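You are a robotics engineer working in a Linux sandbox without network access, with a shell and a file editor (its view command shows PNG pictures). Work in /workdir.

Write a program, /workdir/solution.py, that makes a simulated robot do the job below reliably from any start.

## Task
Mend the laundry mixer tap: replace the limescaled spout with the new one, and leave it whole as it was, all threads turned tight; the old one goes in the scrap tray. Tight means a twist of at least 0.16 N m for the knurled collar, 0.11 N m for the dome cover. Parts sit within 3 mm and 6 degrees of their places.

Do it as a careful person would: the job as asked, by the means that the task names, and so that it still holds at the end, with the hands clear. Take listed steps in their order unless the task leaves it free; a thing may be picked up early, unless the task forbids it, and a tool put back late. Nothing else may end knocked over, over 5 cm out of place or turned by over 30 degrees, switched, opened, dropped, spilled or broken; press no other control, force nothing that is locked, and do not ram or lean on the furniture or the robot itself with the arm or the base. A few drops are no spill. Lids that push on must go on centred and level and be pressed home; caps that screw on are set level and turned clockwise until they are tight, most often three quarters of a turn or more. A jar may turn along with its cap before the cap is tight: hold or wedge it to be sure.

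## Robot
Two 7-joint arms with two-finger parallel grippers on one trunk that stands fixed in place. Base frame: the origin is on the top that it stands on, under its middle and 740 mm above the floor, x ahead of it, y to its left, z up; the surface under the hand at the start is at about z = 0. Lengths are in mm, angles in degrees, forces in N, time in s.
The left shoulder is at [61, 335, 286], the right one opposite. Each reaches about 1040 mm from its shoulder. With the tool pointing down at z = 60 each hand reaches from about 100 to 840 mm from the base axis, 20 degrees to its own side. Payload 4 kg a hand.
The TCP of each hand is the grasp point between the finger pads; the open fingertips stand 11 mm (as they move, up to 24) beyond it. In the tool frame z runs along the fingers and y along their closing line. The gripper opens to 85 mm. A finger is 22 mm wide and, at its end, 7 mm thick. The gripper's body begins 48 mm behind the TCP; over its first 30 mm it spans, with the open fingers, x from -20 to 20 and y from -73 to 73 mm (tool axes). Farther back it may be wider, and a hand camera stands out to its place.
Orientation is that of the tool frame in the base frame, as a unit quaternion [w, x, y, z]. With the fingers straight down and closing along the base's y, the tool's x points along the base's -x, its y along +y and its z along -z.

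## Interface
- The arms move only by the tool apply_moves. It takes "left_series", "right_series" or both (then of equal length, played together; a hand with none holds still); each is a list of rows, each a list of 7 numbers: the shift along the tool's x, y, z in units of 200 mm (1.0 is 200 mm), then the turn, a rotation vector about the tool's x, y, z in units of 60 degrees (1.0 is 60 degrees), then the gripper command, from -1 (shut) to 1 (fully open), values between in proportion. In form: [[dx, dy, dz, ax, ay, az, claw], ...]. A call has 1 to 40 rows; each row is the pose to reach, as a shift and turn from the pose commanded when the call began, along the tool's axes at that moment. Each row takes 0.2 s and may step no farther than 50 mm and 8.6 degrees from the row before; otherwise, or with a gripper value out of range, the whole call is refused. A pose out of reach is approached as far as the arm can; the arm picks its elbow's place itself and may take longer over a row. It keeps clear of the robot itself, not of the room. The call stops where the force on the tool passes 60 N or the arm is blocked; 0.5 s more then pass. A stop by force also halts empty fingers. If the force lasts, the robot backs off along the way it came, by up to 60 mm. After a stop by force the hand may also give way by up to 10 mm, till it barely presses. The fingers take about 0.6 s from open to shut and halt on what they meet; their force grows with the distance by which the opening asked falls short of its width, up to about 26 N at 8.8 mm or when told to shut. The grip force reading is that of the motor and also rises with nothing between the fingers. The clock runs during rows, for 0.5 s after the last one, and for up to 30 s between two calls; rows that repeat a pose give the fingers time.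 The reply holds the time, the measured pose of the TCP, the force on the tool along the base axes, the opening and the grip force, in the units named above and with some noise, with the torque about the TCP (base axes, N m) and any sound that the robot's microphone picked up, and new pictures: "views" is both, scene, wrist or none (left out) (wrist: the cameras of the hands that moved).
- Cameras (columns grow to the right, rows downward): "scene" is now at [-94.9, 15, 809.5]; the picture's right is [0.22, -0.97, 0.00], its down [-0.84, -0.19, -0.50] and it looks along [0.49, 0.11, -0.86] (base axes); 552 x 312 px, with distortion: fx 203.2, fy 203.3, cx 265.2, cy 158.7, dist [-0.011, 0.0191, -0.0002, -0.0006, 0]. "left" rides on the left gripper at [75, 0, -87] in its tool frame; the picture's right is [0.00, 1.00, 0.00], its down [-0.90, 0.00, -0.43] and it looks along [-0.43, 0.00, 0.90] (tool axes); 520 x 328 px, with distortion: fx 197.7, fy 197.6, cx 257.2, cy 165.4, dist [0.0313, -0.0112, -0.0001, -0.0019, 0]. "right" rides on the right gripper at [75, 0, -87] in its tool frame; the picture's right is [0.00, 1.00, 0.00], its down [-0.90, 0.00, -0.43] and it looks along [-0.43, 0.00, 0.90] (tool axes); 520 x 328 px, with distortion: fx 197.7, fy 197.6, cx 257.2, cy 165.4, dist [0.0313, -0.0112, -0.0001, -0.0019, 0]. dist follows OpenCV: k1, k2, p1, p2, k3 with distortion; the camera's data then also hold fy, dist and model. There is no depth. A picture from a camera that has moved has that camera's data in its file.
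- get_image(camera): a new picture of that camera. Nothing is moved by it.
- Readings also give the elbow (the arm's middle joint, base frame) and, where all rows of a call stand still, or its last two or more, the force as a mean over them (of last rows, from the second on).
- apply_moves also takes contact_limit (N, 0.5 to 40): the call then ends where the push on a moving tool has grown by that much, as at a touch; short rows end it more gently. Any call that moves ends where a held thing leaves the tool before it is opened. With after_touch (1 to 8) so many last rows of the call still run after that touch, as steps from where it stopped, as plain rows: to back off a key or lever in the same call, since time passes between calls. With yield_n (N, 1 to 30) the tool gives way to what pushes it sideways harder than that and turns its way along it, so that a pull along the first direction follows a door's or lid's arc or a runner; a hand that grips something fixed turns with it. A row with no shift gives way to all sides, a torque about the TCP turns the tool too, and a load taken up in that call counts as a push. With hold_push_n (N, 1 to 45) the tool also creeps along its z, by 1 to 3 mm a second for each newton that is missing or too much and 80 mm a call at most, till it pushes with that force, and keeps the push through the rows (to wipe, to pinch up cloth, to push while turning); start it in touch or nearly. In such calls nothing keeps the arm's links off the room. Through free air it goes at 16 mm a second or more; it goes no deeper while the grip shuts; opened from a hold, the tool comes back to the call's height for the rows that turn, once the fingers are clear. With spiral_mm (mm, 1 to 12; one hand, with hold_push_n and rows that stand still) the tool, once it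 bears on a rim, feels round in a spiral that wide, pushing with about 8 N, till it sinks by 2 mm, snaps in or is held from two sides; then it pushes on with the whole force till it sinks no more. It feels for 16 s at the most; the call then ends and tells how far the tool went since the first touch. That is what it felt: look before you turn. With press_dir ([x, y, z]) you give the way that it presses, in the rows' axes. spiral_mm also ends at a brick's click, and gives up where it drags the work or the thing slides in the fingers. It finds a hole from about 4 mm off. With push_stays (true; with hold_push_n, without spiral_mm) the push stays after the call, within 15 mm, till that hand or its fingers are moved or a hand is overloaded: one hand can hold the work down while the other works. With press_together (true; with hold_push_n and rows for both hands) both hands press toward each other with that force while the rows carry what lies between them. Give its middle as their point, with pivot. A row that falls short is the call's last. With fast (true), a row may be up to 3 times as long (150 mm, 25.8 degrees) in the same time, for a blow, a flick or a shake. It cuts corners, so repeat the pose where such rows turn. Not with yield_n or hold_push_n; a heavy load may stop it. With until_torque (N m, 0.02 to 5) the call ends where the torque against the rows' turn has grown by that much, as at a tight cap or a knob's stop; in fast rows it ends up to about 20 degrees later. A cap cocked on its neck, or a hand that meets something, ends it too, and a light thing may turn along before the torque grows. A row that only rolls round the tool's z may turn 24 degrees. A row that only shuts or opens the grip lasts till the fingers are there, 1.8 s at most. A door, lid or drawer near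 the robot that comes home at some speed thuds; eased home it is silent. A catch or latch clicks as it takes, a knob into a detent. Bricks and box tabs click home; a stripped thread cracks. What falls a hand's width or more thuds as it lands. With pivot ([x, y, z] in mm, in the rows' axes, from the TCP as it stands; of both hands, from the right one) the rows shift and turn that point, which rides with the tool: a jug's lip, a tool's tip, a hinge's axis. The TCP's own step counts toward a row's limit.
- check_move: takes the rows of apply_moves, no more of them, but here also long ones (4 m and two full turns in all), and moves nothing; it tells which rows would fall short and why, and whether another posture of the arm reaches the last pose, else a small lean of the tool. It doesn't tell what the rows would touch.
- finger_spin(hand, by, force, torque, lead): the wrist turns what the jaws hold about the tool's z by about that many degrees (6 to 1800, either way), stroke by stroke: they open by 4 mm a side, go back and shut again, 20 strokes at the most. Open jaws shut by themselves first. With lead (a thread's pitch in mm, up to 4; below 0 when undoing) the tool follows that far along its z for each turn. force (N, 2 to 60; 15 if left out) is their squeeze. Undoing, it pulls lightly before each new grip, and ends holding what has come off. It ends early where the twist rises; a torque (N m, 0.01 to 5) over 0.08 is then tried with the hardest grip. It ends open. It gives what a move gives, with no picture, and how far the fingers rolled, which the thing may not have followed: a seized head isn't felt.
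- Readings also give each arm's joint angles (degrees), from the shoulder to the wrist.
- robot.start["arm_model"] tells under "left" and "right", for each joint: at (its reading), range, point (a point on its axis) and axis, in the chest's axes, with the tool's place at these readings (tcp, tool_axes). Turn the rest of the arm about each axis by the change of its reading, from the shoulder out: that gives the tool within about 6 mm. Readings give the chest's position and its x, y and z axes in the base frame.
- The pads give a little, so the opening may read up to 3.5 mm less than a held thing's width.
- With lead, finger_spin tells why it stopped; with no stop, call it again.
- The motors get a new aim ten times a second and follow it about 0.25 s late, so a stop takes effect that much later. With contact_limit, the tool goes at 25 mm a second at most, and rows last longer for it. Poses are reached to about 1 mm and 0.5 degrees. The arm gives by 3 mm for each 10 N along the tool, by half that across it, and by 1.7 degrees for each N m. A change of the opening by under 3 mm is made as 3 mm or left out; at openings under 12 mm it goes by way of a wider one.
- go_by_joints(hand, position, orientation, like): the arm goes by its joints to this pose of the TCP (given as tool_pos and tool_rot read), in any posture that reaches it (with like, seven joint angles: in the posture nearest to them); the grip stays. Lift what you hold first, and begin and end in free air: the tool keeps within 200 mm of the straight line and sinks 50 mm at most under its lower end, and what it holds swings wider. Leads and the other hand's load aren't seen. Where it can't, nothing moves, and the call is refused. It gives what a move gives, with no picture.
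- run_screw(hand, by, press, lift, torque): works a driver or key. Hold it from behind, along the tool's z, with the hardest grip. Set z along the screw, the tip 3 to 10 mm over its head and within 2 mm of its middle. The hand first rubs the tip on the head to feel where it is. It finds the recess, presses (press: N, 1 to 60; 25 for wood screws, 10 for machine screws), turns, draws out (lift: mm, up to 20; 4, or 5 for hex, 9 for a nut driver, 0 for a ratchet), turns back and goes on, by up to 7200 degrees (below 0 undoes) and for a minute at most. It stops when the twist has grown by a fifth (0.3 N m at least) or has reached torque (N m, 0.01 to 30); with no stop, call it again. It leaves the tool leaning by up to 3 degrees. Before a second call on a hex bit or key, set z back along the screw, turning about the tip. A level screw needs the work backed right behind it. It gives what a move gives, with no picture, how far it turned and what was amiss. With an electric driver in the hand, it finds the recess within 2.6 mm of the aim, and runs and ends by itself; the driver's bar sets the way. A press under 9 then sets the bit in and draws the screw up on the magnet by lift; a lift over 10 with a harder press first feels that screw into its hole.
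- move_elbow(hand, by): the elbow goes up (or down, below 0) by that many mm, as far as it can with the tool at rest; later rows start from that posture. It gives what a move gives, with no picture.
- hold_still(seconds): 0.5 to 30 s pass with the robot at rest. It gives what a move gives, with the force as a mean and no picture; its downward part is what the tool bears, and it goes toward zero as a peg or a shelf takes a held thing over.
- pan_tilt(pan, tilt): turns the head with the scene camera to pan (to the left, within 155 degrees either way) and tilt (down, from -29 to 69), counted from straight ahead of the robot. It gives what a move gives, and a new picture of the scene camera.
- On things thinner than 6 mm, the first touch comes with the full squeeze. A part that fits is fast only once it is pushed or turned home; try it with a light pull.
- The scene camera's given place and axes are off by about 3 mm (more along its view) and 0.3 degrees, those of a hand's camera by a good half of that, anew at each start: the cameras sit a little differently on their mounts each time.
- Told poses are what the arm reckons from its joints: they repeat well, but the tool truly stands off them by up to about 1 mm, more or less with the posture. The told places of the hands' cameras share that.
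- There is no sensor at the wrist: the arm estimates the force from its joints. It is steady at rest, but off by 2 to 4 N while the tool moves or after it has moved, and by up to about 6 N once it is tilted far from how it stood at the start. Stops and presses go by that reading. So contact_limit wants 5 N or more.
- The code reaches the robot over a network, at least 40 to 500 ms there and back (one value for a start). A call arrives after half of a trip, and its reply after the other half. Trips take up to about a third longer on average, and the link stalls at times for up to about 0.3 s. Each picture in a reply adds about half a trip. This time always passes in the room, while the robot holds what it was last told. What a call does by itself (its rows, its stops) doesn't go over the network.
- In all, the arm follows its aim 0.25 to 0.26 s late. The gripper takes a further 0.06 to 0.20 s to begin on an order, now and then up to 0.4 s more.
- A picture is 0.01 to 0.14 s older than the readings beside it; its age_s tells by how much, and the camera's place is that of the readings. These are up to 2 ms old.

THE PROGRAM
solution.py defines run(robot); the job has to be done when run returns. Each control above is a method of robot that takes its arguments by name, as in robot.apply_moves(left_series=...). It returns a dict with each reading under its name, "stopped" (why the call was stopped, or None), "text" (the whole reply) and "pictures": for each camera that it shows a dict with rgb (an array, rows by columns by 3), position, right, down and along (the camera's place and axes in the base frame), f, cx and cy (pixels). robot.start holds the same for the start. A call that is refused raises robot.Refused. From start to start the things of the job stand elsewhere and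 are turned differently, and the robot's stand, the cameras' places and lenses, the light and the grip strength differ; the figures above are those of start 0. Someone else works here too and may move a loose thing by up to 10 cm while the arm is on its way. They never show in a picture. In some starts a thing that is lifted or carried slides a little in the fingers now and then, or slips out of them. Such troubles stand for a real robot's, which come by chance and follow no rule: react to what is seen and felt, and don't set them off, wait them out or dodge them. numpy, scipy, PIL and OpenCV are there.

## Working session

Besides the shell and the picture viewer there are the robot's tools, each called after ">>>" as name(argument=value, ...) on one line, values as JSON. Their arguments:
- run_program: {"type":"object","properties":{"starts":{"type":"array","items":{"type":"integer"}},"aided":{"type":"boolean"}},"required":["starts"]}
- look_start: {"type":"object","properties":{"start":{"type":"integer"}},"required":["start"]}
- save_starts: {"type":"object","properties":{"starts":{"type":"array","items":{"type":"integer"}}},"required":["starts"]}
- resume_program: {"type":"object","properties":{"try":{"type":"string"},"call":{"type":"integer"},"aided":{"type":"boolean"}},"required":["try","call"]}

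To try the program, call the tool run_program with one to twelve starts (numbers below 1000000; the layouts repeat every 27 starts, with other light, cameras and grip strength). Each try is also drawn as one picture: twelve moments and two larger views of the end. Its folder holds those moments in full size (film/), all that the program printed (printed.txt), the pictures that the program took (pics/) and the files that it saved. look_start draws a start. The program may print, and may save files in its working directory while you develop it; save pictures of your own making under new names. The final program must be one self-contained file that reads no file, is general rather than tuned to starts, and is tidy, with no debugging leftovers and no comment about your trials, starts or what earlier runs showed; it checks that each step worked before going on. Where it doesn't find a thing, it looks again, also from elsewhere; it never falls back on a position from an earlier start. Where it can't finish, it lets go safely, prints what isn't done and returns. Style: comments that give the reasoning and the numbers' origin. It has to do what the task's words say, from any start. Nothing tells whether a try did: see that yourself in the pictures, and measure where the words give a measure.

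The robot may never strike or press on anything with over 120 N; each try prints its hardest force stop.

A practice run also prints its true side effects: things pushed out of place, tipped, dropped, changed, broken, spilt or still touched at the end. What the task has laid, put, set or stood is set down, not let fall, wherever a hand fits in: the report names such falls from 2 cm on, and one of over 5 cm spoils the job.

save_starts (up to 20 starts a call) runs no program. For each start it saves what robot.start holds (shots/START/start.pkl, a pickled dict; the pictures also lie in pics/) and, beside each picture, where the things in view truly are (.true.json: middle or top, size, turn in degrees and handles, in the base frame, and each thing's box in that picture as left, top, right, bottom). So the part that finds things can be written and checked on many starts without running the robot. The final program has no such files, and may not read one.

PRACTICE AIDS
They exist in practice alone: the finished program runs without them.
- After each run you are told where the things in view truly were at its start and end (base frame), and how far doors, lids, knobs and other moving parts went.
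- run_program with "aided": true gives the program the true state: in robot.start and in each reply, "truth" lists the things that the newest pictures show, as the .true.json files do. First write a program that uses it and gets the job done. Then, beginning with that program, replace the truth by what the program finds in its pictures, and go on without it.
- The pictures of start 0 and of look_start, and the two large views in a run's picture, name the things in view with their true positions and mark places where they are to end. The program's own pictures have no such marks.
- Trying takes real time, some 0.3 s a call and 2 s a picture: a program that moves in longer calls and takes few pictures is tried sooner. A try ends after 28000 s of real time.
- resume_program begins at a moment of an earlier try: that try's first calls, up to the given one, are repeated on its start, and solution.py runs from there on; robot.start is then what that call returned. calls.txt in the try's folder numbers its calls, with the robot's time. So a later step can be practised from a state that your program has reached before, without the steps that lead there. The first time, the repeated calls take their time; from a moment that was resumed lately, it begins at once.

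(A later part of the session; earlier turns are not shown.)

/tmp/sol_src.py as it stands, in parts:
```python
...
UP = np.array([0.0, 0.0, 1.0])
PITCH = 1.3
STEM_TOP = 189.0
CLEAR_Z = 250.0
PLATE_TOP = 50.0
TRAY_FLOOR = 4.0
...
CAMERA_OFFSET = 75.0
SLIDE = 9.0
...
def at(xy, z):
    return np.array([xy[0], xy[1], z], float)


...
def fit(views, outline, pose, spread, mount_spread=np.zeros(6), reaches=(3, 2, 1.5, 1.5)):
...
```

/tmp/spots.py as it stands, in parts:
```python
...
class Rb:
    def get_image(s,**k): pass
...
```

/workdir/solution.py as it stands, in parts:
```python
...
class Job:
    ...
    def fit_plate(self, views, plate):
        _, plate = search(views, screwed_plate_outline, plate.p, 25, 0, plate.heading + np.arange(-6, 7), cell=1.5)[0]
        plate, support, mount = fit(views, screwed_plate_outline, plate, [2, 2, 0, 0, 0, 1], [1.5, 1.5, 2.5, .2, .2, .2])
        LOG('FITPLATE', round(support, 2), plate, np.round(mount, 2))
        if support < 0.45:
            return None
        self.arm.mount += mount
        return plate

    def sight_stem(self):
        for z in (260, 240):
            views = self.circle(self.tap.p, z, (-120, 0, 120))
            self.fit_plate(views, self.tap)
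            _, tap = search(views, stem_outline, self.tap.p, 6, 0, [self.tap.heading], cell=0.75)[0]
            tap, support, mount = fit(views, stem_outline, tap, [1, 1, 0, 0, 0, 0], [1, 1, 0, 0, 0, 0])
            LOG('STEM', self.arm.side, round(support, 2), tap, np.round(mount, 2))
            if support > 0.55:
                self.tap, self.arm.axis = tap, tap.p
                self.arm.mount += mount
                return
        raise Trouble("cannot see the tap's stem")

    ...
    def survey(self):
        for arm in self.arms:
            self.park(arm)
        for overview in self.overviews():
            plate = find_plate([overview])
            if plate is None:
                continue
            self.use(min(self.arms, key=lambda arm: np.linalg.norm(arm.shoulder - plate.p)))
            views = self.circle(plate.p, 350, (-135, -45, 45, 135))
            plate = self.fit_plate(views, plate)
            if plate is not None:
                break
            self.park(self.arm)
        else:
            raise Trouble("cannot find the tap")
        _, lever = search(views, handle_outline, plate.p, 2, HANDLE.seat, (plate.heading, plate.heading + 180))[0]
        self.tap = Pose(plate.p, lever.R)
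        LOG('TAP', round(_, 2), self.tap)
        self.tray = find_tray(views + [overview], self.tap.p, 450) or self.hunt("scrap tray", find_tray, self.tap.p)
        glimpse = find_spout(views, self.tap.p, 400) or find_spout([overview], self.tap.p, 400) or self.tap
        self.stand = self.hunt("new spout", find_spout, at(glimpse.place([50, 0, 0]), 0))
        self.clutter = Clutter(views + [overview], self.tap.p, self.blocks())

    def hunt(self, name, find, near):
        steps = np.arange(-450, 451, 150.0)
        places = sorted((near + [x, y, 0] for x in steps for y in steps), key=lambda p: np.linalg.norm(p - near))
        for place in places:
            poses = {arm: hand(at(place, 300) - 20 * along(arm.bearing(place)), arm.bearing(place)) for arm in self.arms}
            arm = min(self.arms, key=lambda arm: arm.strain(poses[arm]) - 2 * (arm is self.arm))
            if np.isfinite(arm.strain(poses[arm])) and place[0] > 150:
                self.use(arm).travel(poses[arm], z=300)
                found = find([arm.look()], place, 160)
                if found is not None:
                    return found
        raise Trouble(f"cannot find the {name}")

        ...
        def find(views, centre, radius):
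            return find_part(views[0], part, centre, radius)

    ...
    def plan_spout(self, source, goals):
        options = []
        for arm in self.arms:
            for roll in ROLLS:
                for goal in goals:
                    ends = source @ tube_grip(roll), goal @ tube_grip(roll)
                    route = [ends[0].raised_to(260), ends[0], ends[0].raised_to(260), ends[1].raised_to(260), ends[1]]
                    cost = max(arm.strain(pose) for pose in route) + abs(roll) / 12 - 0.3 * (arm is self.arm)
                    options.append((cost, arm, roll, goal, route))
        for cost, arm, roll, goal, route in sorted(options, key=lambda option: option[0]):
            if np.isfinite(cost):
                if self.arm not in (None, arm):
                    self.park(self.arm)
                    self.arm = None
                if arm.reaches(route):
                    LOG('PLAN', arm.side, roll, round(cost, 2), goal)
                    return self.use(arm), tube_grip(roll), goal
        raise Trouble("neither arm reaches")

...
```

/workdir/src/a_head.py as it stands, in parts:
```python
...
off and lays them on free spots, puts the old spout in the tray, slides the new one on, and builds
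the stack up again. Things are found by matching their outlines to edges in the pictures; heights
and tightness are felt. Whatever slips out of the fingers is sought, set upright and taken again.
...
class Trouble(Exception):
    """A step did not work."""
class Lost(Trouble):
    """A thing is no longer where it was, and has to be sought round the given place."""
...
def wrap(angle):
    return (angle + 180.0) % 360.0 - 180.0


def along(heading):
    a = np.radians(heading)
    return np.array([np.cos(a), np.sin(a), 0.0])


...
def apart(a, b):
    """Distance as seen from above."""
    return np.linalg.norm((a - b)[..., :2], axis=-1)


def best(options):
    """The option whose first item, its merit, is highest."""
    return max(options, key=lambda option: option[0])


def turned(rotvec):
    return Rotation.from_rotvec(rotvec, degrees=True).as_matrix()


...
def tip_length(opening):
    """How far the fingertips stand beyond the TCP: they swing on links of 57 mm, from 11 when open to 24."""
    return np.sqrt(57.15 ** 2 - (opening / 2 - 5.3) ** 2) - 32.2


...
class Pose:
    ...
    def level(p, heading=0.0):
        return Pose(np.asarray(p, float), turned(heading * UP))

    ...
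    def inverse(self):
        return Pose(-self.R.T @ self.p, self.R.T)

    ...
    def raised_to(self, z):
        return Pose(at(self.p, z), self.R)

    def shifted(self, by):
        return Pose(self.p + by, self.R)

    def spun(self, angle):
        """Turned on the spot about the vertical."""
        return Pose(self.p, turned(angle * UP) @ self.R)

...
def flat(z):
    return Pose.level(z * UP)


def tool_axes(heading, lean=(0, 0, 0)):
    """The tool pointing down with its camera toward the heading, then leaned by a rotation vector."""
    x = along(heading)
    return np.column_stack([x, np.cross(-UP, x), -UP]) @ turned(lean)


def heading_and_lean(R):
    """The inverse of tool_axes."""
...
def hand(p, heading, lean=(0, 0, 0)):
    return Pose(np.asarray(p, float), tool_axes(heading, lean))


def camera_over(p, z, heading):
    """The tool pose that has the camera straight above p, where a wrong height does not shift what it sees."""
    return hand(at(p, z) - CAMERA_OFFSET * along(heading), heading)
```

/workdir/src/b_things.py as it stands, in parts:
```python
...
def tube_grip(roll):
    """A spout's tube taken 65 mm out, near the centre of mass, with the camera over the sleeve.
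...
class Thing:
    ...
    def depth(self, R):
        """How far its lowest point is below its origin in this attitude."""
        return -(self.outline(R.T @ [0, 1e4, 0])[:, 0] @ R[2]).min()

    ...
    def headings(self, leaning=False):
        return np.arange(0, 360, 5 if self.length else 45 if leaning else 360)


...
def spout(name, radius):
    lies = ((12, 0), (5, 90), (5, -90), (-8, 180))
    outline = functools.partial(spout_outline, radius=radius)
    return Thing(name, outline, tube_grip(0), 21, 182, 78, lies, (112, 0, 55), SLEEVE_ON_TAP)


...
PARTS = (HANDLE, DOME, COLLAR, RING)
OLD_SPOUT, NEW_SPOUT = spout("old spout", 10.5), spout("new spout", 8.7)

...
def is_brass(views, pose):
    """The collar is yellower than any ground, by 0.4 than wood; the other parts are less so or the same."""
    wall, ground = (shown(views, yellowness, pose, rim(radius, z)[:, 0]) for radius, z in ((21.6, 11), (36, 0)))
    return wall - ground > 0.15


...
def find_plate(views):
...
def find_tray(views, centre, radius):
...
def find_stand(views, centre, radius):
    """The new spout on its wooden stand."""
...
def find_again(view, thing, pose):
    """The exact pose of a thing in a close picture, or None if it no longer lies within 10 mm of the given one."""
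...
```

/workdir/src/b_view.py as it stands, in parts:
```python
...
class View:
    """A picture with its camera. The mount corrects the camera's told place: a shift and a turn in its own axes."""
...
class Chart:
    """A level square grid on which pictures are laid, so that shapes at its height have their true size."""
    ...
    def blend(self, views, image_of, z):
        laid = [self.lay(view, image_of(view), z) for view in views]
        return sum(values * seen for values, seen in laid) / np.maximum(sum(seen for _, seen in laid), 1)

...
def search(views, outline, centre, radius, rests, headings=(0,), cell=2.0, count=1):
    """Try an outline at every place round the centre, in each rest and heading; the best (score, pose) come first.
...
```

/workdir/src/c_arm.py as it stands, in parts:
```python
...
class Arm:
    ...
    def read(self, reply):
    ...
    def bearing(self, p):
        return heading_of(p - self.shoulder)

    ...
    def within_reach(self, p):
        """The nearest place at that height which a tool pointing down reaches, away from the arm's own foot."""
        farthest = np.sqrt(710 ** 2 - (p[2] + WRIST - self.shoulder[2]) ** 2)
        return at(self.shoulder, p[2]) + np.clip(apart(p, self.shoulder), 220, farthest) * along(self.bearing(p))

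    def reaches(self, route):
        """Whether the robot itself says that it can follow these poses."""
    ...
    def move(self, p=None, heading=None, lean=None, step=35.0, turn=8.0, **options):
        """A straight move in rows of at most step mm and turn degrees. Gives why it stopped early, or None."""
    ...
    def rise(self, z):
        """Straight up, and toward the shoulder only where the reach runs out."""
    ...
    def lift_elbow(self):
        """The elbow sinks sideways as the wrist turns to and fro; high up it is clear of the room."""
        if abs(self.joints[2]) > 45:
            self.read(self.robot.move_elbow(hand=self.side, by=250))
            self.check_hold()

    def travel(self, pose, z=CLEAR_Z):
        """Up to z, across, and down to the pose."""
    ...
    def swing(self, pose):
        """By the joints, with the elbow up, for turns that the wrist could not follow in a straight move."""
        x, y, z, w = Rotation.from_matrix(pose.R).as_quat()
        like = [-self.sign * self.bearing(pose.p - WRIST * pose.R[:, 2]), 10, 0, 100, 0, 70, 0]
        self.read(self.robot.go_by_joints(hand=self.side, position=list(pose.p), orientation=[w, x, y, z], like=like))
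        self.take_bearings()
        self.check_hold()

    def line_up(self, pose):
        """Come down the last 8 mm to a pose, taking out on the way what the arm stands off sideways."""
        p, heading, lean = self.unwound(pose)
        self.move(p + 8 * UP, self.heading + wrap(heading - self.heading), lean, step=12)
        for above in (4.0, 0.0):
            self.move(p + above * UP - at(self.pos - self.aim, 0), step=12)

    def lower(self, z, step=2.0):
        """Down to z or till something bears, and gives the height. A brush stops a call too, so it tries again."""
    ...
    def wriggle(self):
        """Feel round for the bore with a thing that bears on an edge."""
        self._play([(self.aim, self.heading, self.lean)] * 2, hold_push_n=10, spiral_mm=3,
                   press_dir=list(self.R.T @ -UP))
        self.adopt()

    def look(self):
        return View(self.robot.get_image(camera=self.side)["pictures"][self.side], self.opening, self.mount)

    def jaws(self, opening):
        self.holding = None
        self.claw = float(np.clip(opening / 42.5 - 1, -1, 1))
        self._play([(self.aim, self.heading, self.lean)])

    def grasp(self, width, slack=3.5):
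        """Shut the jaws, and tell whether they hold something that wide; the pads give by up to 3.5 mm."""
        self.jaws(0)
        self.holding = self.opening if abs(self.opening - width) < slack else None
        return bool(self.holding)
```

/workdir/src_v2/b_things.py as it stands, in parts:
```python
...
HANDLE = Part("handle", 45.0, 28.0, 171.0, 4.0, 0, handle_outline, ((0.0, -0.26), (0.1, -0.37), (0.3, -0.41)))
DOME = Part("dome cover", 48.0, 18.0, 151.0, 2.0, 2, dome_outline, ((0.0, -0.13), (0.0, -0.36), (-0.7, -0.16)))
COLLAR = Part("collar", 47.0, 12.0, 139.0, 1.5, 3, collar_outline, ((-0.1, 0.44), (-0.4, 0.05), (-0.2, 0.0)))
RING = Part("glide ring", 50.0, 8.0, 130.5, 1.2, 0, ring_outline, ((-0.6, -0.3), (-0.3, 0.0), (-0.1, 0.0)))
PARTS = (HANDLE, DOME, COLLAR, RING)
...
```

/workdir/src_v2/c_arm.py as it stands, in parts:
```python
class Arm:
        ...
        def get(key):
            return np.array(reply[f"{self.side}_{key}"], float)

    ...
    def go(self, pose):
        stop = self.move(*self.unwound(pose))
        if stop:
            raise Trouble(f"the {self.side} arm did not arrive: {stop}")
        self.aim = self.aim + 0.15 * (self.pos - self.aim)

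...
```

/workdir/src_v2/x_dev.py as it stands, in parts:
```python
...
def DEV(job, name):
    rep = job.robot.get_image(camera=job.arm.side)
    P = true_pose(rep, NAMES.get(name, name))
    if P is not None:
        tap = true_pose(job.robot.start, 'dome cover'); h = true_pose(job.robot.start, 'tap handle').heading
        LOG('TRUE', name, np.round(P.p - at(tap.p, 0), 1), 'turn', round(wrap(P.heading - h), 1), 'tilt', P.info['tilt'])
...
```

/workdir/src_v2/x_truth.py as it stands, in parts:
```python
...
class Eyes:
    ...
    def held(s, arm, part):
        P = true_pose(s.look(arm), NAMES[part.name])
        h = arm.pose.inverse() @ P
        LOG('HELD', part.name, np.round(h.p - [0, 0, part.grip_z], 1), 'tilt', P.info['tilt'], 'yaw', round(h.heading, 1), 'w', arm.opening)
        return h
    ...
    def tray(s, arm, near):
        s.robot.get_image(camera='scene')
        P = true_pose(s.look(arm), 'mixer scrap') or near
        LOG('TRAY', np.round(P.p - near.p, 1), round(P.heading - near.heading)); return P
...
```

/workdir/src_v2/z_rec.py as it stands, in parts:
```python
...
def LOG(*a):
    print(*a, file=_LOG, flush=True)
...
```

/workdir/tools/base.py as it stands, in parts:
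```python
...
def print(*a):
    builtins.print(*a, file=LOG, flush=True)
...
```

View /workdir/runs/024_start100/film.png

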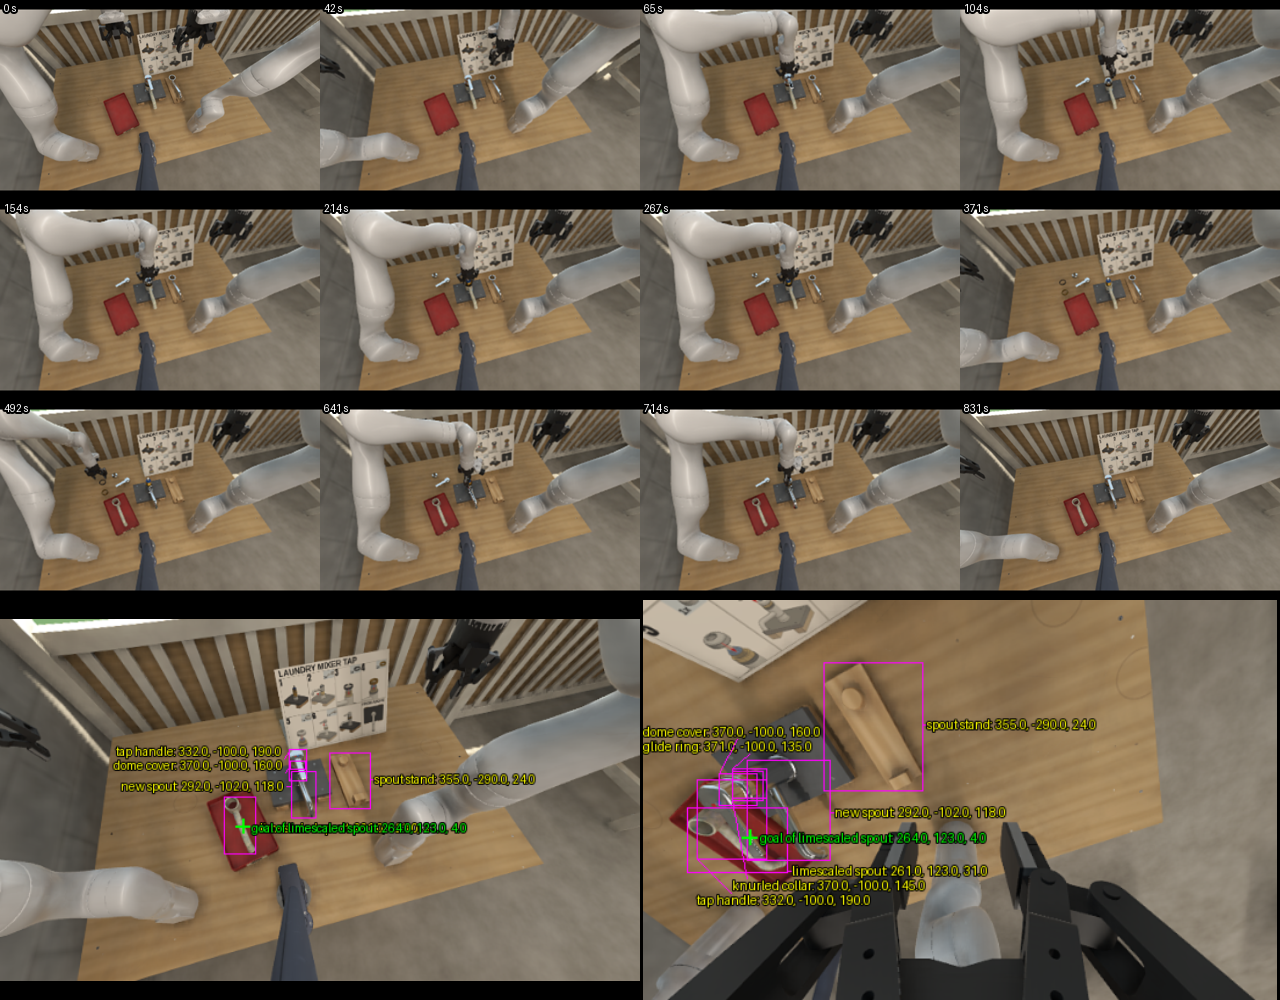

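```bash
cd /workdir; cat > src/d_job.py <<'EOF'
# ---------------------------------------------------------------- room

class Obstacle:
    """Something with a top, and a distance to it as seen from above."""

    def room(self, points, R, opening=70):
        """What a hand with its TCP at these points leaves free beside it, on the way down as well."""
        discs = [(0, 0, -60, 45), (0, 0, -150, 45), (CAMERA_OFFSET, 0, -60, 30)]      # tool x, y, z, and radius
        for side in (-1, 1):    # fingertips, fingers and knuckles
            discs += [(0, side * (opening / 2 + 4), 25, 12), (0, side * (opening / 2 + 15), -10, 14),
                      (0, side * 53, -35, 22)]
        room = np.full(points.shape[:-1], 100.0)
        for *offset, radius in discs:
            centres = points + R @ offset
            room = np.where(centres[..., 2] < self.top + 5, np.minimum(room, self.distance(centres) - radius), room)
        return room


@dataclass
class Block(Obstacle):
    pose: Pose
    back: float
    front: float
    half_width: float
    top: float

    def distance(self, points):
        local = (points - self.pose.p) @ turned(self.pose.heading * UP)
        dx = np.maximum(np.maximum(self.back - local[..., 0], local[..., 0] - self.front), 0)
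        return np.hypot(dx, np.maximum(abs(local[..., 1]) - self.half_width, 0))


class Clutter(Obstacle):
    """All that is neither bare table nor a known thing. It is taken to be as high as the leaflet."""
    top = 270.0

    def __init__(self, views, centre, known):
        self.chart = Chart(centre, 600, 5.0)
        covered = self.chart.blend(views, woodness, 0) < 0.45
        covered &= np.min([block.distance(self.chart.points) for block in known], axis=0) > 30
        covered = cv2.morphologyEx(covered.astype(np.uint8), cv2.MORPH_OPEN, np.ones((4, 4)))
        self.distances = cv2.distanceTransform(1 - covered, cv2.DIST_L2, 5) * self.chart.cell

    def distance(self, points):
        cells = (points - self.chart.points[0, 0])[..., 1::-1] / self.chart.cell
        return View.read(self.distances, cells.reshape(-1, 2)).reshape(points.shape[:-1])


def footprint(thing, pose):
    return Block(pose, -25, max(25, thing.length), 25, pose.p[2] + thing.height)


def grid(centre, step):
    steps = step * np.arange(-(450 // step), 450 // step + 1)
    return centre.place(np.stack(np.meshgrid(steps, steps, [0.0]), -1).reshape(-1, 3))


# ---------------------------------------------------------------- the job

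class Job:
    def __init__(self, robot):
        self.robot = robot
        self.arms = [Arm(robot, "left"), Arm(robot, "right")]
        self.arm = self.worker = self.arms[0]       # the arm over the table, and the one chosen for the small parts
        self.tap = self.tray = self.stand = self.clutter = None
        self.before = []                # pictures of the untouched scene
        self.screwed = {DOME, COLLAR}
        self.laid = {}                  # poses of the loose things
        self.load = None                # the thing that is carried, the rest to lay it in, and the grip
        self.stray = None               # where to seek the thing in work, while its pose is not known
        self.misses = []                # places where the fingers found nothing
        self.taken = []                 # spots that turned out not to be free

    def steps(self):
        return [("find the tap, the tray and the new spout", self.survey, None),
                *((f"take off the {part.name}", self.remove, part) for part in PARTS),
                ("put the old spout in the tray", self.scrap, OLD_SPOUT),
                ("fit the new spout", self.fit_spout, NEW_SPOUT),
                *((f"put back the {part.name}", self.refit, part) for part in (RING, COLLAR, DOME)),
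                ("set the spout straight", self.straighten, NEW_SPOUT),
                ("put back the handle", self.refit, HANDLE)]

    def insist(self, step, thing):
        """Do a step. After a trouble let go, find again what has strayed, and begin the step anew."""
        for attempt in range(8):
            try:
                if attempt:
                    self.let_go()
                if self.stray is not None:
                    self.recover(thing)
                step(thing)
                return True
            except (Trouble, self.robot.Refused) as trouble:
                print(f"{thing.name if thing else 'survey'}: {trouble}")
                LOG('TROUBLE', thing and thing.name, repr(trouble))
                if isinstance(trouble, Lost):
                    self.stray = trouble.near
        return False

    def let_go(self):
        for arm in self.arms:
            if arm.sideways:
                self.park(arm)
        if self.load and self.arm.holding:
            self.stray = self.lay_down(over=Clutter.top).p
        self.load = None
        self.arm.jaws(self.arm.opening + 20)
        self.arm.rise(LOOK_Z)

    # ---- finding the way about

    def park(self, arm):
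        """High at its own side, where the other arm has the 200 mm of room that the robot keeps."""
        place = np.array([300.0, 440.0 * arm.sign, 420.0])
        if arm.sideways:
            arm.swing(hand(place, arm.bearing(place)))
        else:
            arm.travel(hand(place, arm.bearing(place)), z=max(arm.aim[2], 330))

    def use(self, arm):
        if arm is not self.arm:
            self.park(self.arm)
        self.arm = arm
        if arm.axis is not None:
            self.tap = Pose(arm.axis, self.tap.R)
        return arm

    def circle(self, centre, z, turns=(-120, 0, 120), out=0):
        """Pictures from several headings, with the camera so far out from the centre."""
        arm, views = self.arm, []
        for heading in sorted(arm.bearing(centre) + np.array(turns), reverse=arm.heading > arm.bearing(centre)):
            pose = camera_over(centre + out * along(heading), z, heading)
            arm.travel(Pose(arm.within_reach(pose.p), pose.R), z if views or not out else LOOK_Z)
            views.append(arm.look())
        return views

    def surround(self, place, z=LOOK_Z):
        """A place from three sides, so that heights show and the tap hides nothing from all of them."""
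        self.use(min(self.arms, key=lambda arm: abs(apart(place, arm.shoulder) - 430) - 100 * (arm is self.arm)))
        self.arm.jaws(85)
        return self.circle(place, z, out=0.37 * z)

    def places(self, near):
        """Where to look, the nearest place first. The pictures of one place cover 170 mm round it."""
        places = [p for p in grid(Pose.level(at(near, 0)), 220)
                  if 50 < p[0] < 750 and min(apart(p, arm.shoulder) for arm in self.arms) < 700]
        return sorted(places, key=lambda p: apart(p, near) + 0.2 * apart(p, self.tap.p))

    def hunt(self, name, find, near):
        for place in self.places(near):
            found = find(self.surround(place), place, 170)
            if found is not None:
                return found
        raise Trouble(f"cannot find the {name}")

    def fit_plate(self, views, plate):
        """Seen from opposite headings, an error of the camera's mount shifts the plate both ways and so shows."""
        outline = screwed_plate_outline
        _, plate = search(views, outline, plate.p, 25, [flat(0)], plate.heading + np.arange(-6, 7), cell=1.5)[0]
        plate, support, mount = fit(views, outline, plate, [2, 2, 0, 0, 0, 1], [1.5, 1.5, 2.5, 0.2, 0.2, 0.2])
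        LOG('FITPLATE', round(support, 2), plate, np.round(mount, 2))
        if support < 0.45:
            return None
        self.arm.mount += mount
        return plate

    def sight_stem(self):
        """The parts have about 1 mm of play, and each arm is off by as much: each has to see the axis for itself."""
        for z in (260, 240):
            if self.arm.axis is None:
                self.arm.jaws(85)
                views = self.circle(self.tap.p, z)
                self.fit_plate(views, self.tap)
                _, tap = search(views, stem_outline, self.tap.p, 6, [flat(0)], [self.tap.heading], cell=0.75)[0]
                tap, support, mount = fit(views, stem_outline, tap, [1, 1, 0, 0, 0, 0], [1, 1, 0, 0, 0, 0])
                LOG('STEM', self.arm.side, round(support, 2), tap, np.round(mount, 2))
                if support > 0.55:
                    self.tap, self.arm.axis = tap, tap.p
                    self.arm.mount += mount
        if self.arm.axis is None:
            raise Trouble("cannot see the tap's stem")

    def overviews(self):
        yield View(self.robot.get_image(camera="scene")["pictures"]["scene"])
        for pan, tilt in ((0, 60), (35, 55), (-35, 55), (0, 40)):
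            yield View(self.robot.pan_tilt(pan=pan, tilt=tilt)["pictures"]["scene"])

    def survey(self, _):
        for arm in self.arms:
            self.park(arm)
        for overview in self.overviews():
            plate = find_plate([overview])
            if plate is not None:
                self.arm = min(self.arms, key=lambda arm: apart(arm.shoulder, plate.p))
                self.before = self.circle(plate.p, 350, (-135, -45, 45, 135))
                plate = self.fit_plate(self.before, plate)
                if plate is not None:
                    break
                self.park(self.arm)
        else:
            raise Trouble("cannot find the tap")
        ends = plate.heading, plate.heading + 180      # lever and spout point along the plate's short side
        _, handle = search(self.before, handle_outline, plate.p, 2, [flat(HANDLE.seat)], ends)[0]
        self.tap = Pose(plate.p, handle.R)
        LOG('TAP', round(_, 2), self.tap)
        views = self.before + [overview]
        self.tray = find_tray(views, self.tap.p, 450) or self.hunt("scrap tray", find_tray, self.tap.p)
        glimpse = find_stand(self.before, self.tap.p, 400) or find_stand([overview], self.tap.p, 400) or self.tap
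        self.stand = self.laid[NEW_SPOUT] = self.hunt("new spout", find_stand, glimpse.place([50, 0, 0]))
        self.clutter = Clutter(views, self.tap.p, self.blocks())
        self.worker = min(self.arms, key=self.labour)
        LOG('WORKER', self.worker.side)

    def blocks(self, without=None):
        """The plate, the tap with its spout, the stand, the tray's floor and walls, and the loose things."""
        blocks = [Block(self.tap, -75, 75, 105, PLATE_TOP), Block(self.tap, -25, 25, 25, 210),
                  Block(self.tap, 0, 182, 12, 210), Block(self.stand, -45, 182, 40, 25),
                  Block(self.tray, -135, 135, 80, TRAY_FLOOR)]
        for side in (-1, 1):
            blocks += [Block(self.tray, 133 * side - 2, 133 * side + 2, 80, 28),
                       Block(self.tray @ Pose.level([0, 78 * side, 0]), -135, 135, 2, 28)]
        blocks += [footprint(thing, pose) for thing, pose in self.laid.items() if thing is not without]
        return blocks + self.taken + [self.clutter] * bool(self.clutter)

    def choose_spot(self, arm, thing, tool, blocks):
        """The cost and place of the best spot to lay a thing, with the tool's pose given from that place.

        The cost is the way from the tap in mm, plus surcharges for the ends of the arm's reach, the
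        nearness of the robot's own trunk and other arm, a turned wrist, and less than 25 mm of room.
        """
        points = grid(self.tap, 10)
        points = points[(abs(apart(points, arm.shoulder) - 475) < 195) & (points[:, 0] > 100)]
        bearings = np.array([arm.bearing(p) for p in points])
        effort = (apart(points, self.tap.p) + 3 * np.maximum(abs(apart(points, arm.shoulder) - 470) - 120, 0)
                  + 3 * np.maximum(260 - apart(points, 0), 0)
                  + 6 * np.maximum(300 - apart(points, arm.shoulder * [1, -1, 1]), 0))
        room = np.min([block.room(points + tool.p[2] * UP, tool_axes(heading))
                       for block in blocks for heading in range(0, 360, 45)], axis=0)
        options = []
        for heading in range(0, 360, 30):
            origins = points - at(tool.spun(heading).p * 0 + turned(heading * UP) @ tool.p, 0)
            free = np.min([room] + [block.distance(origins + r * along(heading)) - 30
                                    for block in blocks for r in range(0, thing.length, 42)], axis=0)
            turn = np.maximum(*(abs(wrap(heading + held.heading - bearings)) for held in (tool, tool)))
            cost = effort + 0.3 * turn + 8 * np.maximum(25 - free, 0) + 1e4 * ((free < 3) | (turn > 100))
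            options.append((-cost.min(), Pose.level(origins[cost.argmin()], heading)))
        gain, spot = best(options)
        return -gain, spot

    def labour(self, arm):
        """What it would cost this arm to take the handle and to lay out all four parts."""
        total, blocks = 300 * arm.strain(self.on_tap(HANDLE) @ HANDLE.grip), self.blocks()
        for part in PARTS:
            cost, spot = self.choose_spot(arm, part, part.grip, blocks)
            blocks.append(footprint(part, spot))
            total += cost
        return total

    # ---- taking and laying

    def on_tap(self, thing):
        return self.tap.raised_to(thing.seat)

    def take(self, tool, width, lead=20.0):
        """Down round a thing, feeling the way, and shut the jaws on it."""
        self.arm.line_up(tool.shifted(lead * UP))
        return self.arm.lower(tool.p[2], step=4) < tool.p[2] + 1.5 and self.arm.grasp(width)

    def lift(self, thing, grip, z):
        """Draw a thing up gently; once it is free it counts as carried. A spout weighs 4 of the 14 N."""
        self.load = None
        self.laid.pop(thing, None)
        if self.arm.move(at(self.arm.aim, z), step=4, contact_limit=14):
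            raise Trouble("it does not come free")
        attitude = (self.arm.pose @ grip.inverse()).rest.R
        self.load = thing, Pose(thing.depth(attitude) * UP, attitude), grip

    def lay_down(self, over=STEM_TOP):
        """Carry the load over things that high to a free spot, and let go only once the table bears it."""
        arm, (thing, rest, grip) = self.arm, self.load
        cost, spot = self.choose_spot(arm, thing, rest @ grip, self.blocks())
        if cost > 1e4:
            raise Trouble("there is no free spot for it")
        tool = spot @ rest @ grip
        arm.travel(tool.shifted(30 * UP), z=over + 20 + tool.p[2])
        gap = arm.lower(tool.p[2] - 20) - tool.p[2]
        LOG('LAID', thing.name, round(gap, 1), spot)
        if gap > 2 * SLIDE:
            self.taken.append(footprint(thing, spot))
            raise Trouble("something is in the way on the table")
        arm.jaws(arm.opening + 18)
        self.load = None
        arm.rise(100)
        return spot @ rest

    def approach(self, thing, pose):
        """The best (merit, arm, tool pose) for taking an upright thing; the merit is about the room in mm."""
        blocks, options = self.blocks(without=thing), []
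        for turn in np.arange(0, 360, 360 if thing.length else 15):
            tool = pose.spun(turn) @ thing.grip
            stations = [tool, camera_over(pose.p, tool.p[2] + 90, tool.heading)]
            room = min(20, *(block.room(station.p, station.R) for block in blocks for station in stations))
            stations += [self.on_tap(thing) @ thing.grip] * (thing is HANDLE)
            for arm in self.arms:
                if max(arm.roll(station) for station in stations) < 165:
                    strain = max(arm.strain(station) for station in stations)
                    options.append((room - strain + 2 * (arm is self.worker), arm, tool))
        return best(options + [(-np.inf, self.worker, tool)])

    def look_at(self, thing):
        """Bring a laid thing's pose up to date: someone may have moved it."""
        pose = find_again(self.arm.look(), thing, self.laid[thing])
        if pose is None:
            raise Lost("it no longer lies where it was", self.laid[thing].p)
        self.laid[thing] = pose
        return pose

    def slide_on(self, thing, grip, z):
        """Lower a thing on the tap till the TCP is at about z. If it hangs up, feel round for the bore."""
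        arm, start = self.arm, self.arm.aim[2]
        for _ in range(4):
            gap = arm.lower(z - 8, step=3) - z
            LOG('SEAT', round(gap, 1), np.round(arm.force, 1))
            if gap < SLIDE:
                arm.jaws(thing.width + 14 + 10 * (thing is NEW_SPOUT))
                self.load = None
                return
            arm.wriggle()
        self.lift(thing, grip, start)
        raise Trouble("it does not go on")

    # ---- the small parts

    def grip_on_tap(self, part, roll=0):
        """The handle is taken in line with its lever, a round part with the wrist rolled from its middle."""
        tool = self.on_tap(part) @ part.grip
        return tool if part.length else hand(tool.p, self.arm.bearing(tool.p) + roll)

    def unscrew(self, part):
        """In strokes of a third of a turn, rising with the thread. A free part follows a short pull."""
        arm = self.arm
        start, z = arm.heading, arm.aim[2]
        for stroke in range(1, 3 * part.turns + 7):
            if arm.move(at(arm.aim, z + stroke * PITCH / 3), start + 120, turn=12, step=10):
                raise Trouble("it does not turn")
            if stroke >= 3 * part.turns - 1:
                low = arm.pos[2]
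                arm.move(arm.aim + 2.5 * UP)
                if arm.pos[2] - low > 1.5:
                    self.screwed.remove(part)
                    return
                arm.move(arm.aim - 2.5 * UP)
            arm.jaws(part.width + 14)
            arm.move(heading=start, turn=12, step=10)
            arm.lift_elbow()
            if not arm.grasp(part.width):
                raise Trouble("the fingers lost it")
        raise Trouble("it does not come off its thread")

    def take_off(self, part):
        """Tells whether the part was on the tap."""
        arm = self.use(self.worker)
        if part is not HANDLE:
            self.sight_stem()
        tool = self.grip_on_tap(part, -60 * bool(part.turns))
        arm.travel(tool.raised_to(CLEAR_Z), z=max(CLEAR_Z, min(arm.aim[2], LOOK_Z)))
        arm.jaws(part.width + 26)
        if not self.take(tool, part.width):
            return False
        if part in self.screwed:
            self.unscrew(part)
        if part is HANDLE:      # its snap lets go at up to 19 N, within a few mm
            arm.move(arm.aim + 12 * UP, step=1)
        self.lift(part, part.grip, STEM_TOP + 20 + part.grip_z)
        return True

    def remove(self, part):
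        if part not in self.laid:
            if not self.take_off(part):
                raise Lost("the fingers did not find it on the tap", self.tap.p)
            self.laid[part] = self.lay_down()

    def pick_up(self, part):
        _, arm, tool = self.approach(part, self.laid[part])
        self.use(arm)
        self.sight_stem()
        arm.jaws(part.width + 22)
        arm.travel(camera_over(tool.p, part.grip_z + 90, tool.heading))
        pose = self.look_at(part)
        tool = pose @ part.grip if part.length else hand(at(pose.p, part.grip_z), tool.heading)
        arm.go(tool.shifted(90 * UP))
        arm.go(tool.shifted(45 * UP))
        if apart(self.look_at(part).p, pose.p) > 5 or not self.take(tool, part.width):
            raise Lost("the fingers did not find it", pose.p)
        self.lift(part, part.grip, part.grip_z + 20)

    def tighten(self, part):
        """Clockwise in strokes of a third of a turn, till the wrist bears 0.55 N m at rest.

        That is over three times the twist asked, as the reading is off by up to 0.2 N m; the pads slip before 1.2.
        A moving arm's reading is rougher still, so a stop by torque is only the cue to go on in small steps.
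        """
        arm, start = self.arm, self.arm.heading
        self.screwed.add(part)
        for stroke in range(3 * part.turns + 7):
            z = part.seat + part.grip_z + max(0.0, (part.turns - stroke / 3) * PITCH)
            arm.move(at(self.tap.p, z), start, turn=12, step=10)
            arm.lift_elbow()
            if not arm.grasp(part.width):
                raise Trouble("the fingers lost it")
            end, twists = start - 120, [0.0]
            if arm.move(at(self.tap.p, z - PITCH / 3), end, turn=12, step=10, until_torque=0.3):
                while twists[-1] < 0.55 and len(twists) < 12 and arm.heading > end - 20:
                    arm.move(heading=arm.heading - 4)
                    twists.append(arm.moment[2])
                LOG('TIGHT', part.name, stroke, np.round(twists, 2), round(arm.heading - end))
            arm.jaws(part.width + 14)
            if twists[-1] >= 0.55 or len(twists) > 8 and np.median(twists) > 0.35:
                if stroke < 3 * part.turns - 4:
                    raise Trouble("it jammed before the end of its thread")
                return
        raise Trouble("it does not get tight")

    def press_home(self):
        """The handle snaps on at about 23 N, more than the pads hold by friction: press with the shut fingers."""
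        arm = self.arm
        arm.rise(CLEAR_Z)
        arm.jaws(0)
        arm.line_up(hand(at(self.tap.p, 235), arm.heading))
        arm.lower(210)
        for _ in range(14):
            if "snap" in arm.text or arm.force[2] > 40:
                break
            arm.move(arm.aim - 1.5 * UP)
        snapped = "snap" in arm.text
        LOG('SNAP', arm.force, arm.pos, snapped)
        arm.rise(LOOK_Z)
        arm.jaws(85)
        if not snapped:
            raise Trouble("it did not snap on")

    def refit(self, part):
        self.remove(part)       # after a failed attempt it is still on the tap
        self.pick_up(part)
        tool, high = self.grip_on_tap(part, 60 * bool(part.turns)), STEM_TOP + 20 + part.grip_z
        self.arm.travel(tool.raised_to(high), z=high)
        self.arm.line_up(tool.raised_to(high - 11))
        DEV(self, part.name)
        self.slide_on(part, part.grip, tool.p[2] + part.turns * PITCH)
        if part.turns:
            self.tighten(part)
        if part is HANDLE:
            self.press_home()

    # ---- the spouts

    def plan_spout(self, source, goals):
        """The arm, grip and goal for carrying a spout with the least strain that the robot confirms."""
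        options = []
        for arm, roll, goal in itertools.product(self.arms, range(-24, 25, 6), goals):
            start, end = source @ tube_grip(roll), goal @ tube_grip(roll)
            route = [start.raised_to(SPOUT_Z), start, start.raised_to(SPOUT_Z), end.raised_to(SPOUT_Z), end]
            cost = max(arm.strain(pose) for pose in route) + abs(roll) / 12 - 0.3 * (arm is self.arm)
            options.append((cost, arm, roll, goal, route))
        for cost, arm, roll, goal, route in sorted(options, key=lambda option: option[0]):
            if np.isfinite(cost) and self.use(arm).reaches(route):
                LOG('PLAN', arm.side, roll, round(cost, 2), goal)
                self.sight_stem()
                return tube_grip(roll), goal
        raise Trouble("neither arm reaches")

    def take_spout(self, spout, grip):
        """From where it lies, or else off the tap, and up till its sleeve is clear of the stem."""
        arm, pose = self.arm, self.laid.get(spout) or self.on_tap(spout)
        arm.jaws(50)
        arm.travel((pose @ grip).raised_to(SPOUT_Z), z=max(SPOUT_Z, min(arm.aim[2], LOOK_Z)))
        if spout in self.laid:
            arm.go((self.look_at(spout) @ grip).shifted(80 * UP))
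            pose = self.look_at(spout)
        if not self.take(pose @ grip, spout.width, lead=35):
            raise Lost("the fingers did not find it", pose.p)
        self.lift(spout, grip, SPOUT_Z - 15)

    def in_tray(self):
        """The old spout as it lies by itself, with its middle in the tray's middle, either way round."""
        rest = OLD_SPOUT.rests()[0].shifted([-85, 0, 0])
        return [self.tray @ Pose.level(0 * UP, end) @ rest for end in (0, 180)]

    def scrap(self, spout):
        grip, goal = self.plan_spout(self.laid.get(spout) or self.on_tap(spout), self.in_tray())
        arm = self.arm
        self.take_spout(spout, grip)
        arm.travel((goal @ grip).raised_to(SPOUT_Z), z=SPOUT_Z)
        self.tray = find_tray([arm.look(), next(self.overviews())], self.tray.p, 130) or self.tray
        goal = min(self.in_tray(), key=lambda pose: abs(wrap(pose.heading - goal.heading)))
        tool = goal @ grip
        arm.travel(tool.shifted(45 * UP), z=SPOUT_Z)
        gap = arm.lower(tool.p[2] - 15) - tool.p[2]
        LOG('TRAYZ', round(gap, 1))
        if gap > 2 * SLIDE:
            self.tray = find_tray([arm.look(), next(self.overviews())], self.tray.p, 130) or self.tray
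            raise Trouble("it met something above the tray's floor")
        arm.jaws(45)
        self.load, self.laid[spout] = None, goal
        self.tray = self.hunt("scrap tray", find_tray, self.tray.p)
        if max(Block(self.tray, -135, 135, 80, 0).distance(goal.place([[-24, 0, 0], [182, 0, 40]]))) > 0:
            raise Lost("it does not lie in the tray", goal.p)

    def held_spout(self, grip):
        """The grip as it truly is, from the sleeve's rim in the hand's camera: the spout may have slid."""
        view, expected = self.arm.look(), self.arm.pose @ grip.inverse()
        rests = [flat(expected.p[2] + dz) for dz in range(-12, 7, 2)]
        _, pose = search([view], sleeve_outline, expected.p, 6, rests, cell=0.5)[0]
        pose, support, _ = fit([view], sleeve_outline, Pose(pose.p, expected.R), [1, 1, 2, 0, 0, 0])
        LOG('SLEEVE', round(support, 2), np.round((expected.inverse() @ pose).p, 1))
        return pose.inverse() @ self.arm.pose if support > 0.45 else grip

    def fit_spout(self, spout):
        if spout not in self.laid:
            raise Lost("it is still on the tap from a failed attempt", self.tap.p)
        grip, _ = self.plan_spout(self.laid[spout], [self.on_tap(spout)])
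        self.take_spout(spout, grip)
        seat = self.on_tap(spout)
        self.arm.travel((seat @ grip).raised_to(SPOUT_Z), z=SPOUT_Z)
        grip = self.held_spout(grip)
        self.arm.line_up(seat.raised_to(STEM_TOP - 10) @ grip)
        DEV(self, 'new spout')
        self.slide_on(spout, grip, (seat @ grip).p[2])
        self.arm.rise(CLEAR_Z)

    def straighten(self, spout):
        """Turning the collar drags the spout round, and 2.2 degrees already put its middle 3 mm out of place.

        Jaws that shut where the tube belongs swing it back there.
        """
        arm, seat = self.use(self.worker), self.on_tap(spout)
        tools = [hand(seat.place(spout.pinch) + 9 * UP, seat.heading + end) for end in (0, 180)]
        tool = min(tools, key=arm.strain)
        for _ in range(3):
            arm.jaws(50)
            arm.travel(camera_over(seat.place([60, 0, 0]), CLEAR_Z, tool.heading))
            pose, support, _ = fit([arm.look()], tube_outline, seat, [0, 0, 0, 0, 0, 5], reaches=(8, 5, 3, 2, 1.5))
            LOG('TURN', round(support, 2), round(wrap(pose.heading - seat.heading), 1))
            DEV(self, 'new spout')
            DEV(self, 'collar')
            if support > 0.4 and abs(wrap(pose.heading - seat.heading)) < 1:
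                return
            arm.go(tool.raised_to(CLEAR_Z))
            if not self.take(tool, spout.width, lead=35):
                raise Trouble("the fingers did not find its tube")
        arm.jaws(50)

    # ---- things that have strayed

    def sightings(self, views, thing, centre, radius):
        """Poses in which the pictures may show a thing, as (merit, pose), the likeliest first.

        The merit is the support, less the support that the untouched scene gave to the same pose: so the
        leaflet's drawings and the tray's corners do not count. The other loose things are left out.
        """
        known = [pose.place([0 * UP, other.pinch]) for other, pose in self.laid.items()]
        homes = np.array([self.tap.p, self.stand.p])
        known = np.concatenate(known + [homes[:2 * (thing in PARTS)]])
        found = []
        for _, pose in search(views, thing.outline, centre, radius, thing.any_rests(), thing.headings(),
                              cell=3.0 if thing.length else 2.0, count=5):
            if len(found) < 24 and (apart(pose.place([0 * UP, thing.pinch])[:, None], known) > 18).all():
                plain = thing.lie(pose) is not None
                spread = [4, 4, 0, 0, 0, 4] if plain else [4, 4, 6, 7, 7, 4]
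                pose = fit(views, thing.outline, pose, spread, reaches=(5, 4, 3, 2, 1.5, 1.5))[0]
                merit = thing.support(views, pose) * (1 if is_brass(views, pose) == (thing is COLLAR) else 0.7)
                if apart(pose.p, homes).min() > 18:
                    merit -= max(0, thing.support(self.before, pose) - 0.15)
                merit += 0.08 * plain - 0.1 * sum(apart(pose.p, miss) < 20 for miss in self.misses)
                found.append((merit, pose))
        found.sort(key=lambda option: -option[0])
        LOG('SIGHT', thing.name, radius, ' | '.join('%.2f %s t%.0f' % (m, p, p.tilt) for m, p in found[:4]))
        return found

    def seek(self, thing, near):
        """Look from place to place, and at the likeliest sighting again from as low as there is room."""
        for place in self.places(near):
            for merit, pose in self.sightings(self.surround(place), thing, place, 170)[:1]:
                if merit < 0.3:
                    continue
                middle = pose.place(thing.pinch) / 2 + pose.p / 2
                z = next((z for z in (150, 200, 250) if all(
                    block.top < z - 40 or block.distance(middle) > 0.37 * z + 60 for block in self.blocks())), LOOK_Z)
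                for merit, pose in self.sightings(self.surround(middle, z), thing, pose.p, 24)[:1]:
                    if merit > 0.35:
                        return pose
        raise Trouble("cannot find it")

    def pinch(self, thing, pose):
        """Take a thing as it lies, from above or leaning away from what stands near, as deep as its ground allows."""
        overturned = bool(thing.lie(pose))
        centre = pose.place(thing.pinch if overturned or thing in PARTS else TUBE_MIDDLE)
        ground = pose.p[2] - thing.depth(pose.R)
        blocks = [block for block in self.blocks() if block.top > ground + 8]
        width, slack = thing.girth
        any_way = not thing.length and abs(pose.R[2, 2]) > 0.97
        options = []
        for arm, turn, lean in itertools.product(self.arms, range(0, 360, 15 if any_way else 180), (0, -12, 12)):
            R = tool_axes(pose.heading + turn, (0, lean, 0))
            tool = Pose(centre - (tip_length(width) - 12) * R[:, 2], R)
            room = sum(min(block.room(tool.p, R, width + 26), 12) for block in blocks)
            merit = room - abs(lean) / 3 - 4 * arm.strain(tool) + 2 * (arm is self.arm)
            options.append((merit, arm, tool, pose.spun(turn * any_way)))
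        merit, arm, tool, pose = best(options)
        LOG('PINCH', arm.side, round(merit - 12 * len(blocks)), tool, np.round(heading_and_lean(tool.R)[1]))
        if not np.isfinite(merit):
            self.misses.append(pose.p)
            raise Trouble("neither arm reaches it")
        self.use(arm).jaws(width + 26)
        arm.travel(Pose(arm.within_reach(at(tool.p, LOOK_Z)), tool.R), z=LOOK_Z)
        if apart(arm.aim, tool.p) > 1:
            arm.go(tool.shifted(60 * UP))
        growth = tip_length(width) - tip_length(width + 26) + 1.5      # the fingers reach farther as they shut
        arm.lower(tool.p[2] + 25, step=5)
        down = arm.lower(tool.p[2] - growth) < tool.p[2] + 15
        arm.move(arm.aim + growth * UP)
        if not (down and arm.grasp(width, slack)):
            self.misses.append(pose.p)
            raise Trouble("the fingers did not find it")
        on_tap = apart(pose.p, self.tap.p) < 30
        self.lift(thing, pose.inverse() @ arm.pose, arm.aim[2] + (STEM_TOP + 10 - ground if on_tap else 50))

    def hand_over(self):
        """Set an overturned thing upright: the other hand takes it by its top, high over the table's middle."""
        giver, (thing, _, pinch) = self.arm, self.load
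        taker, grip = self.arms[giver is self.arms[0]], thing.grip
        half = np.arccos(np.clip(pinch.R[:, 2] @ grip.R[:, 2], -1, 1)) / 2      # each hand leans in by that much
        ways = [[0, -arm.sign * np.sin(half), -np.cos(half)] for arm in (giver, taker)]
        R = Rotation.align_vectors([*ways, [1, 0, 0]], [pinch.R[:, 2], grip.R[:, 2], pinch.R[:, 0]],
                                   weights=[1, 1, 0.001])[0].as_matrix()
        meeting = Pose(np.array([400, 0, 450]) - R @ (pinch.p + grip.p) / 2, R)
        self.park(giver)
        taker.jaws(thing.width + 26)
        for arm, tool in ((taker, meeting @ grip), (giver, meeting @ pinch)):
            arm.swing(tool.shifted(-110 * tool.R[:, 2]))
        giver.move((meeting @ pinch).p, step=15)
        goal = giver.pose @ pinch.inverse() @ grip
        taken = not taker.move(goal.p, step=4, contact_limit=10) and taker.grasp(thing.width)
        if taken:
            self.arm, self.load = taker, (thing, thing.rests()[0], grip)
        leaver = giver if taken else taker
        leaver.jaws(leaver.opening + 26)
        leaver.move(leaver.aim - 110 * leaver.R[:, 2], step=15)
        self.park(leaver)
        self.park(self.arm)

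    def recover(self, thing):
        """Find a thing that has strayed, and get it to lie upright where there is room to take it for work."""
        self.laid.pop(thing, None)
        if thing in PARTS and apart(self.stray, self.tap.p) < 100:      # chrome on chrome is better felt than seen
            if self.take_off(thing):
                self.stray = self.lay_down().p
            self.let_go()
        for _ in range(6):
            pose = self.seek(thing, self.stray)
            self.stray, lie = pose.p, thing.lie(pose)
            LOG('FOUND', thing.name, pose, 'tilt %.0f' % pose.tilt, lie)
            DEV(self, thing.name, pose)
            way = np.linspace(pose.p, self.tap.p, 12)
            if lie == 0 and self.approach(thing, pose)[0] > 3 and self.clutter.distance(way).min() > 40:
                self.laid[thing], self.stray, self.misses = pose, None, []
                if pose.p[2] > 15:      # a spout that high lies on its stand
                    self.stand = pose
                return
            self.pinch(thing, pose)
            if lie:
                self.hand_over()
            self.stray = self.lay_down(over=Clutter.top).p
        raise Trouble("cannot get it to lie upright")


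def run(robot):
    job = Job(robot)
    steps = job.steps()
    while steps and job.insist(*steps[0][1:]):
        steps.pop(0)
    job.insist(lambda _: (job.let_go(), job.park(job.arm)), None)
    print("Not done: " + "; ".join(step[0] for step in steps) if steps else "The tap is mended.")
EOF
```

```text
(no output)
```

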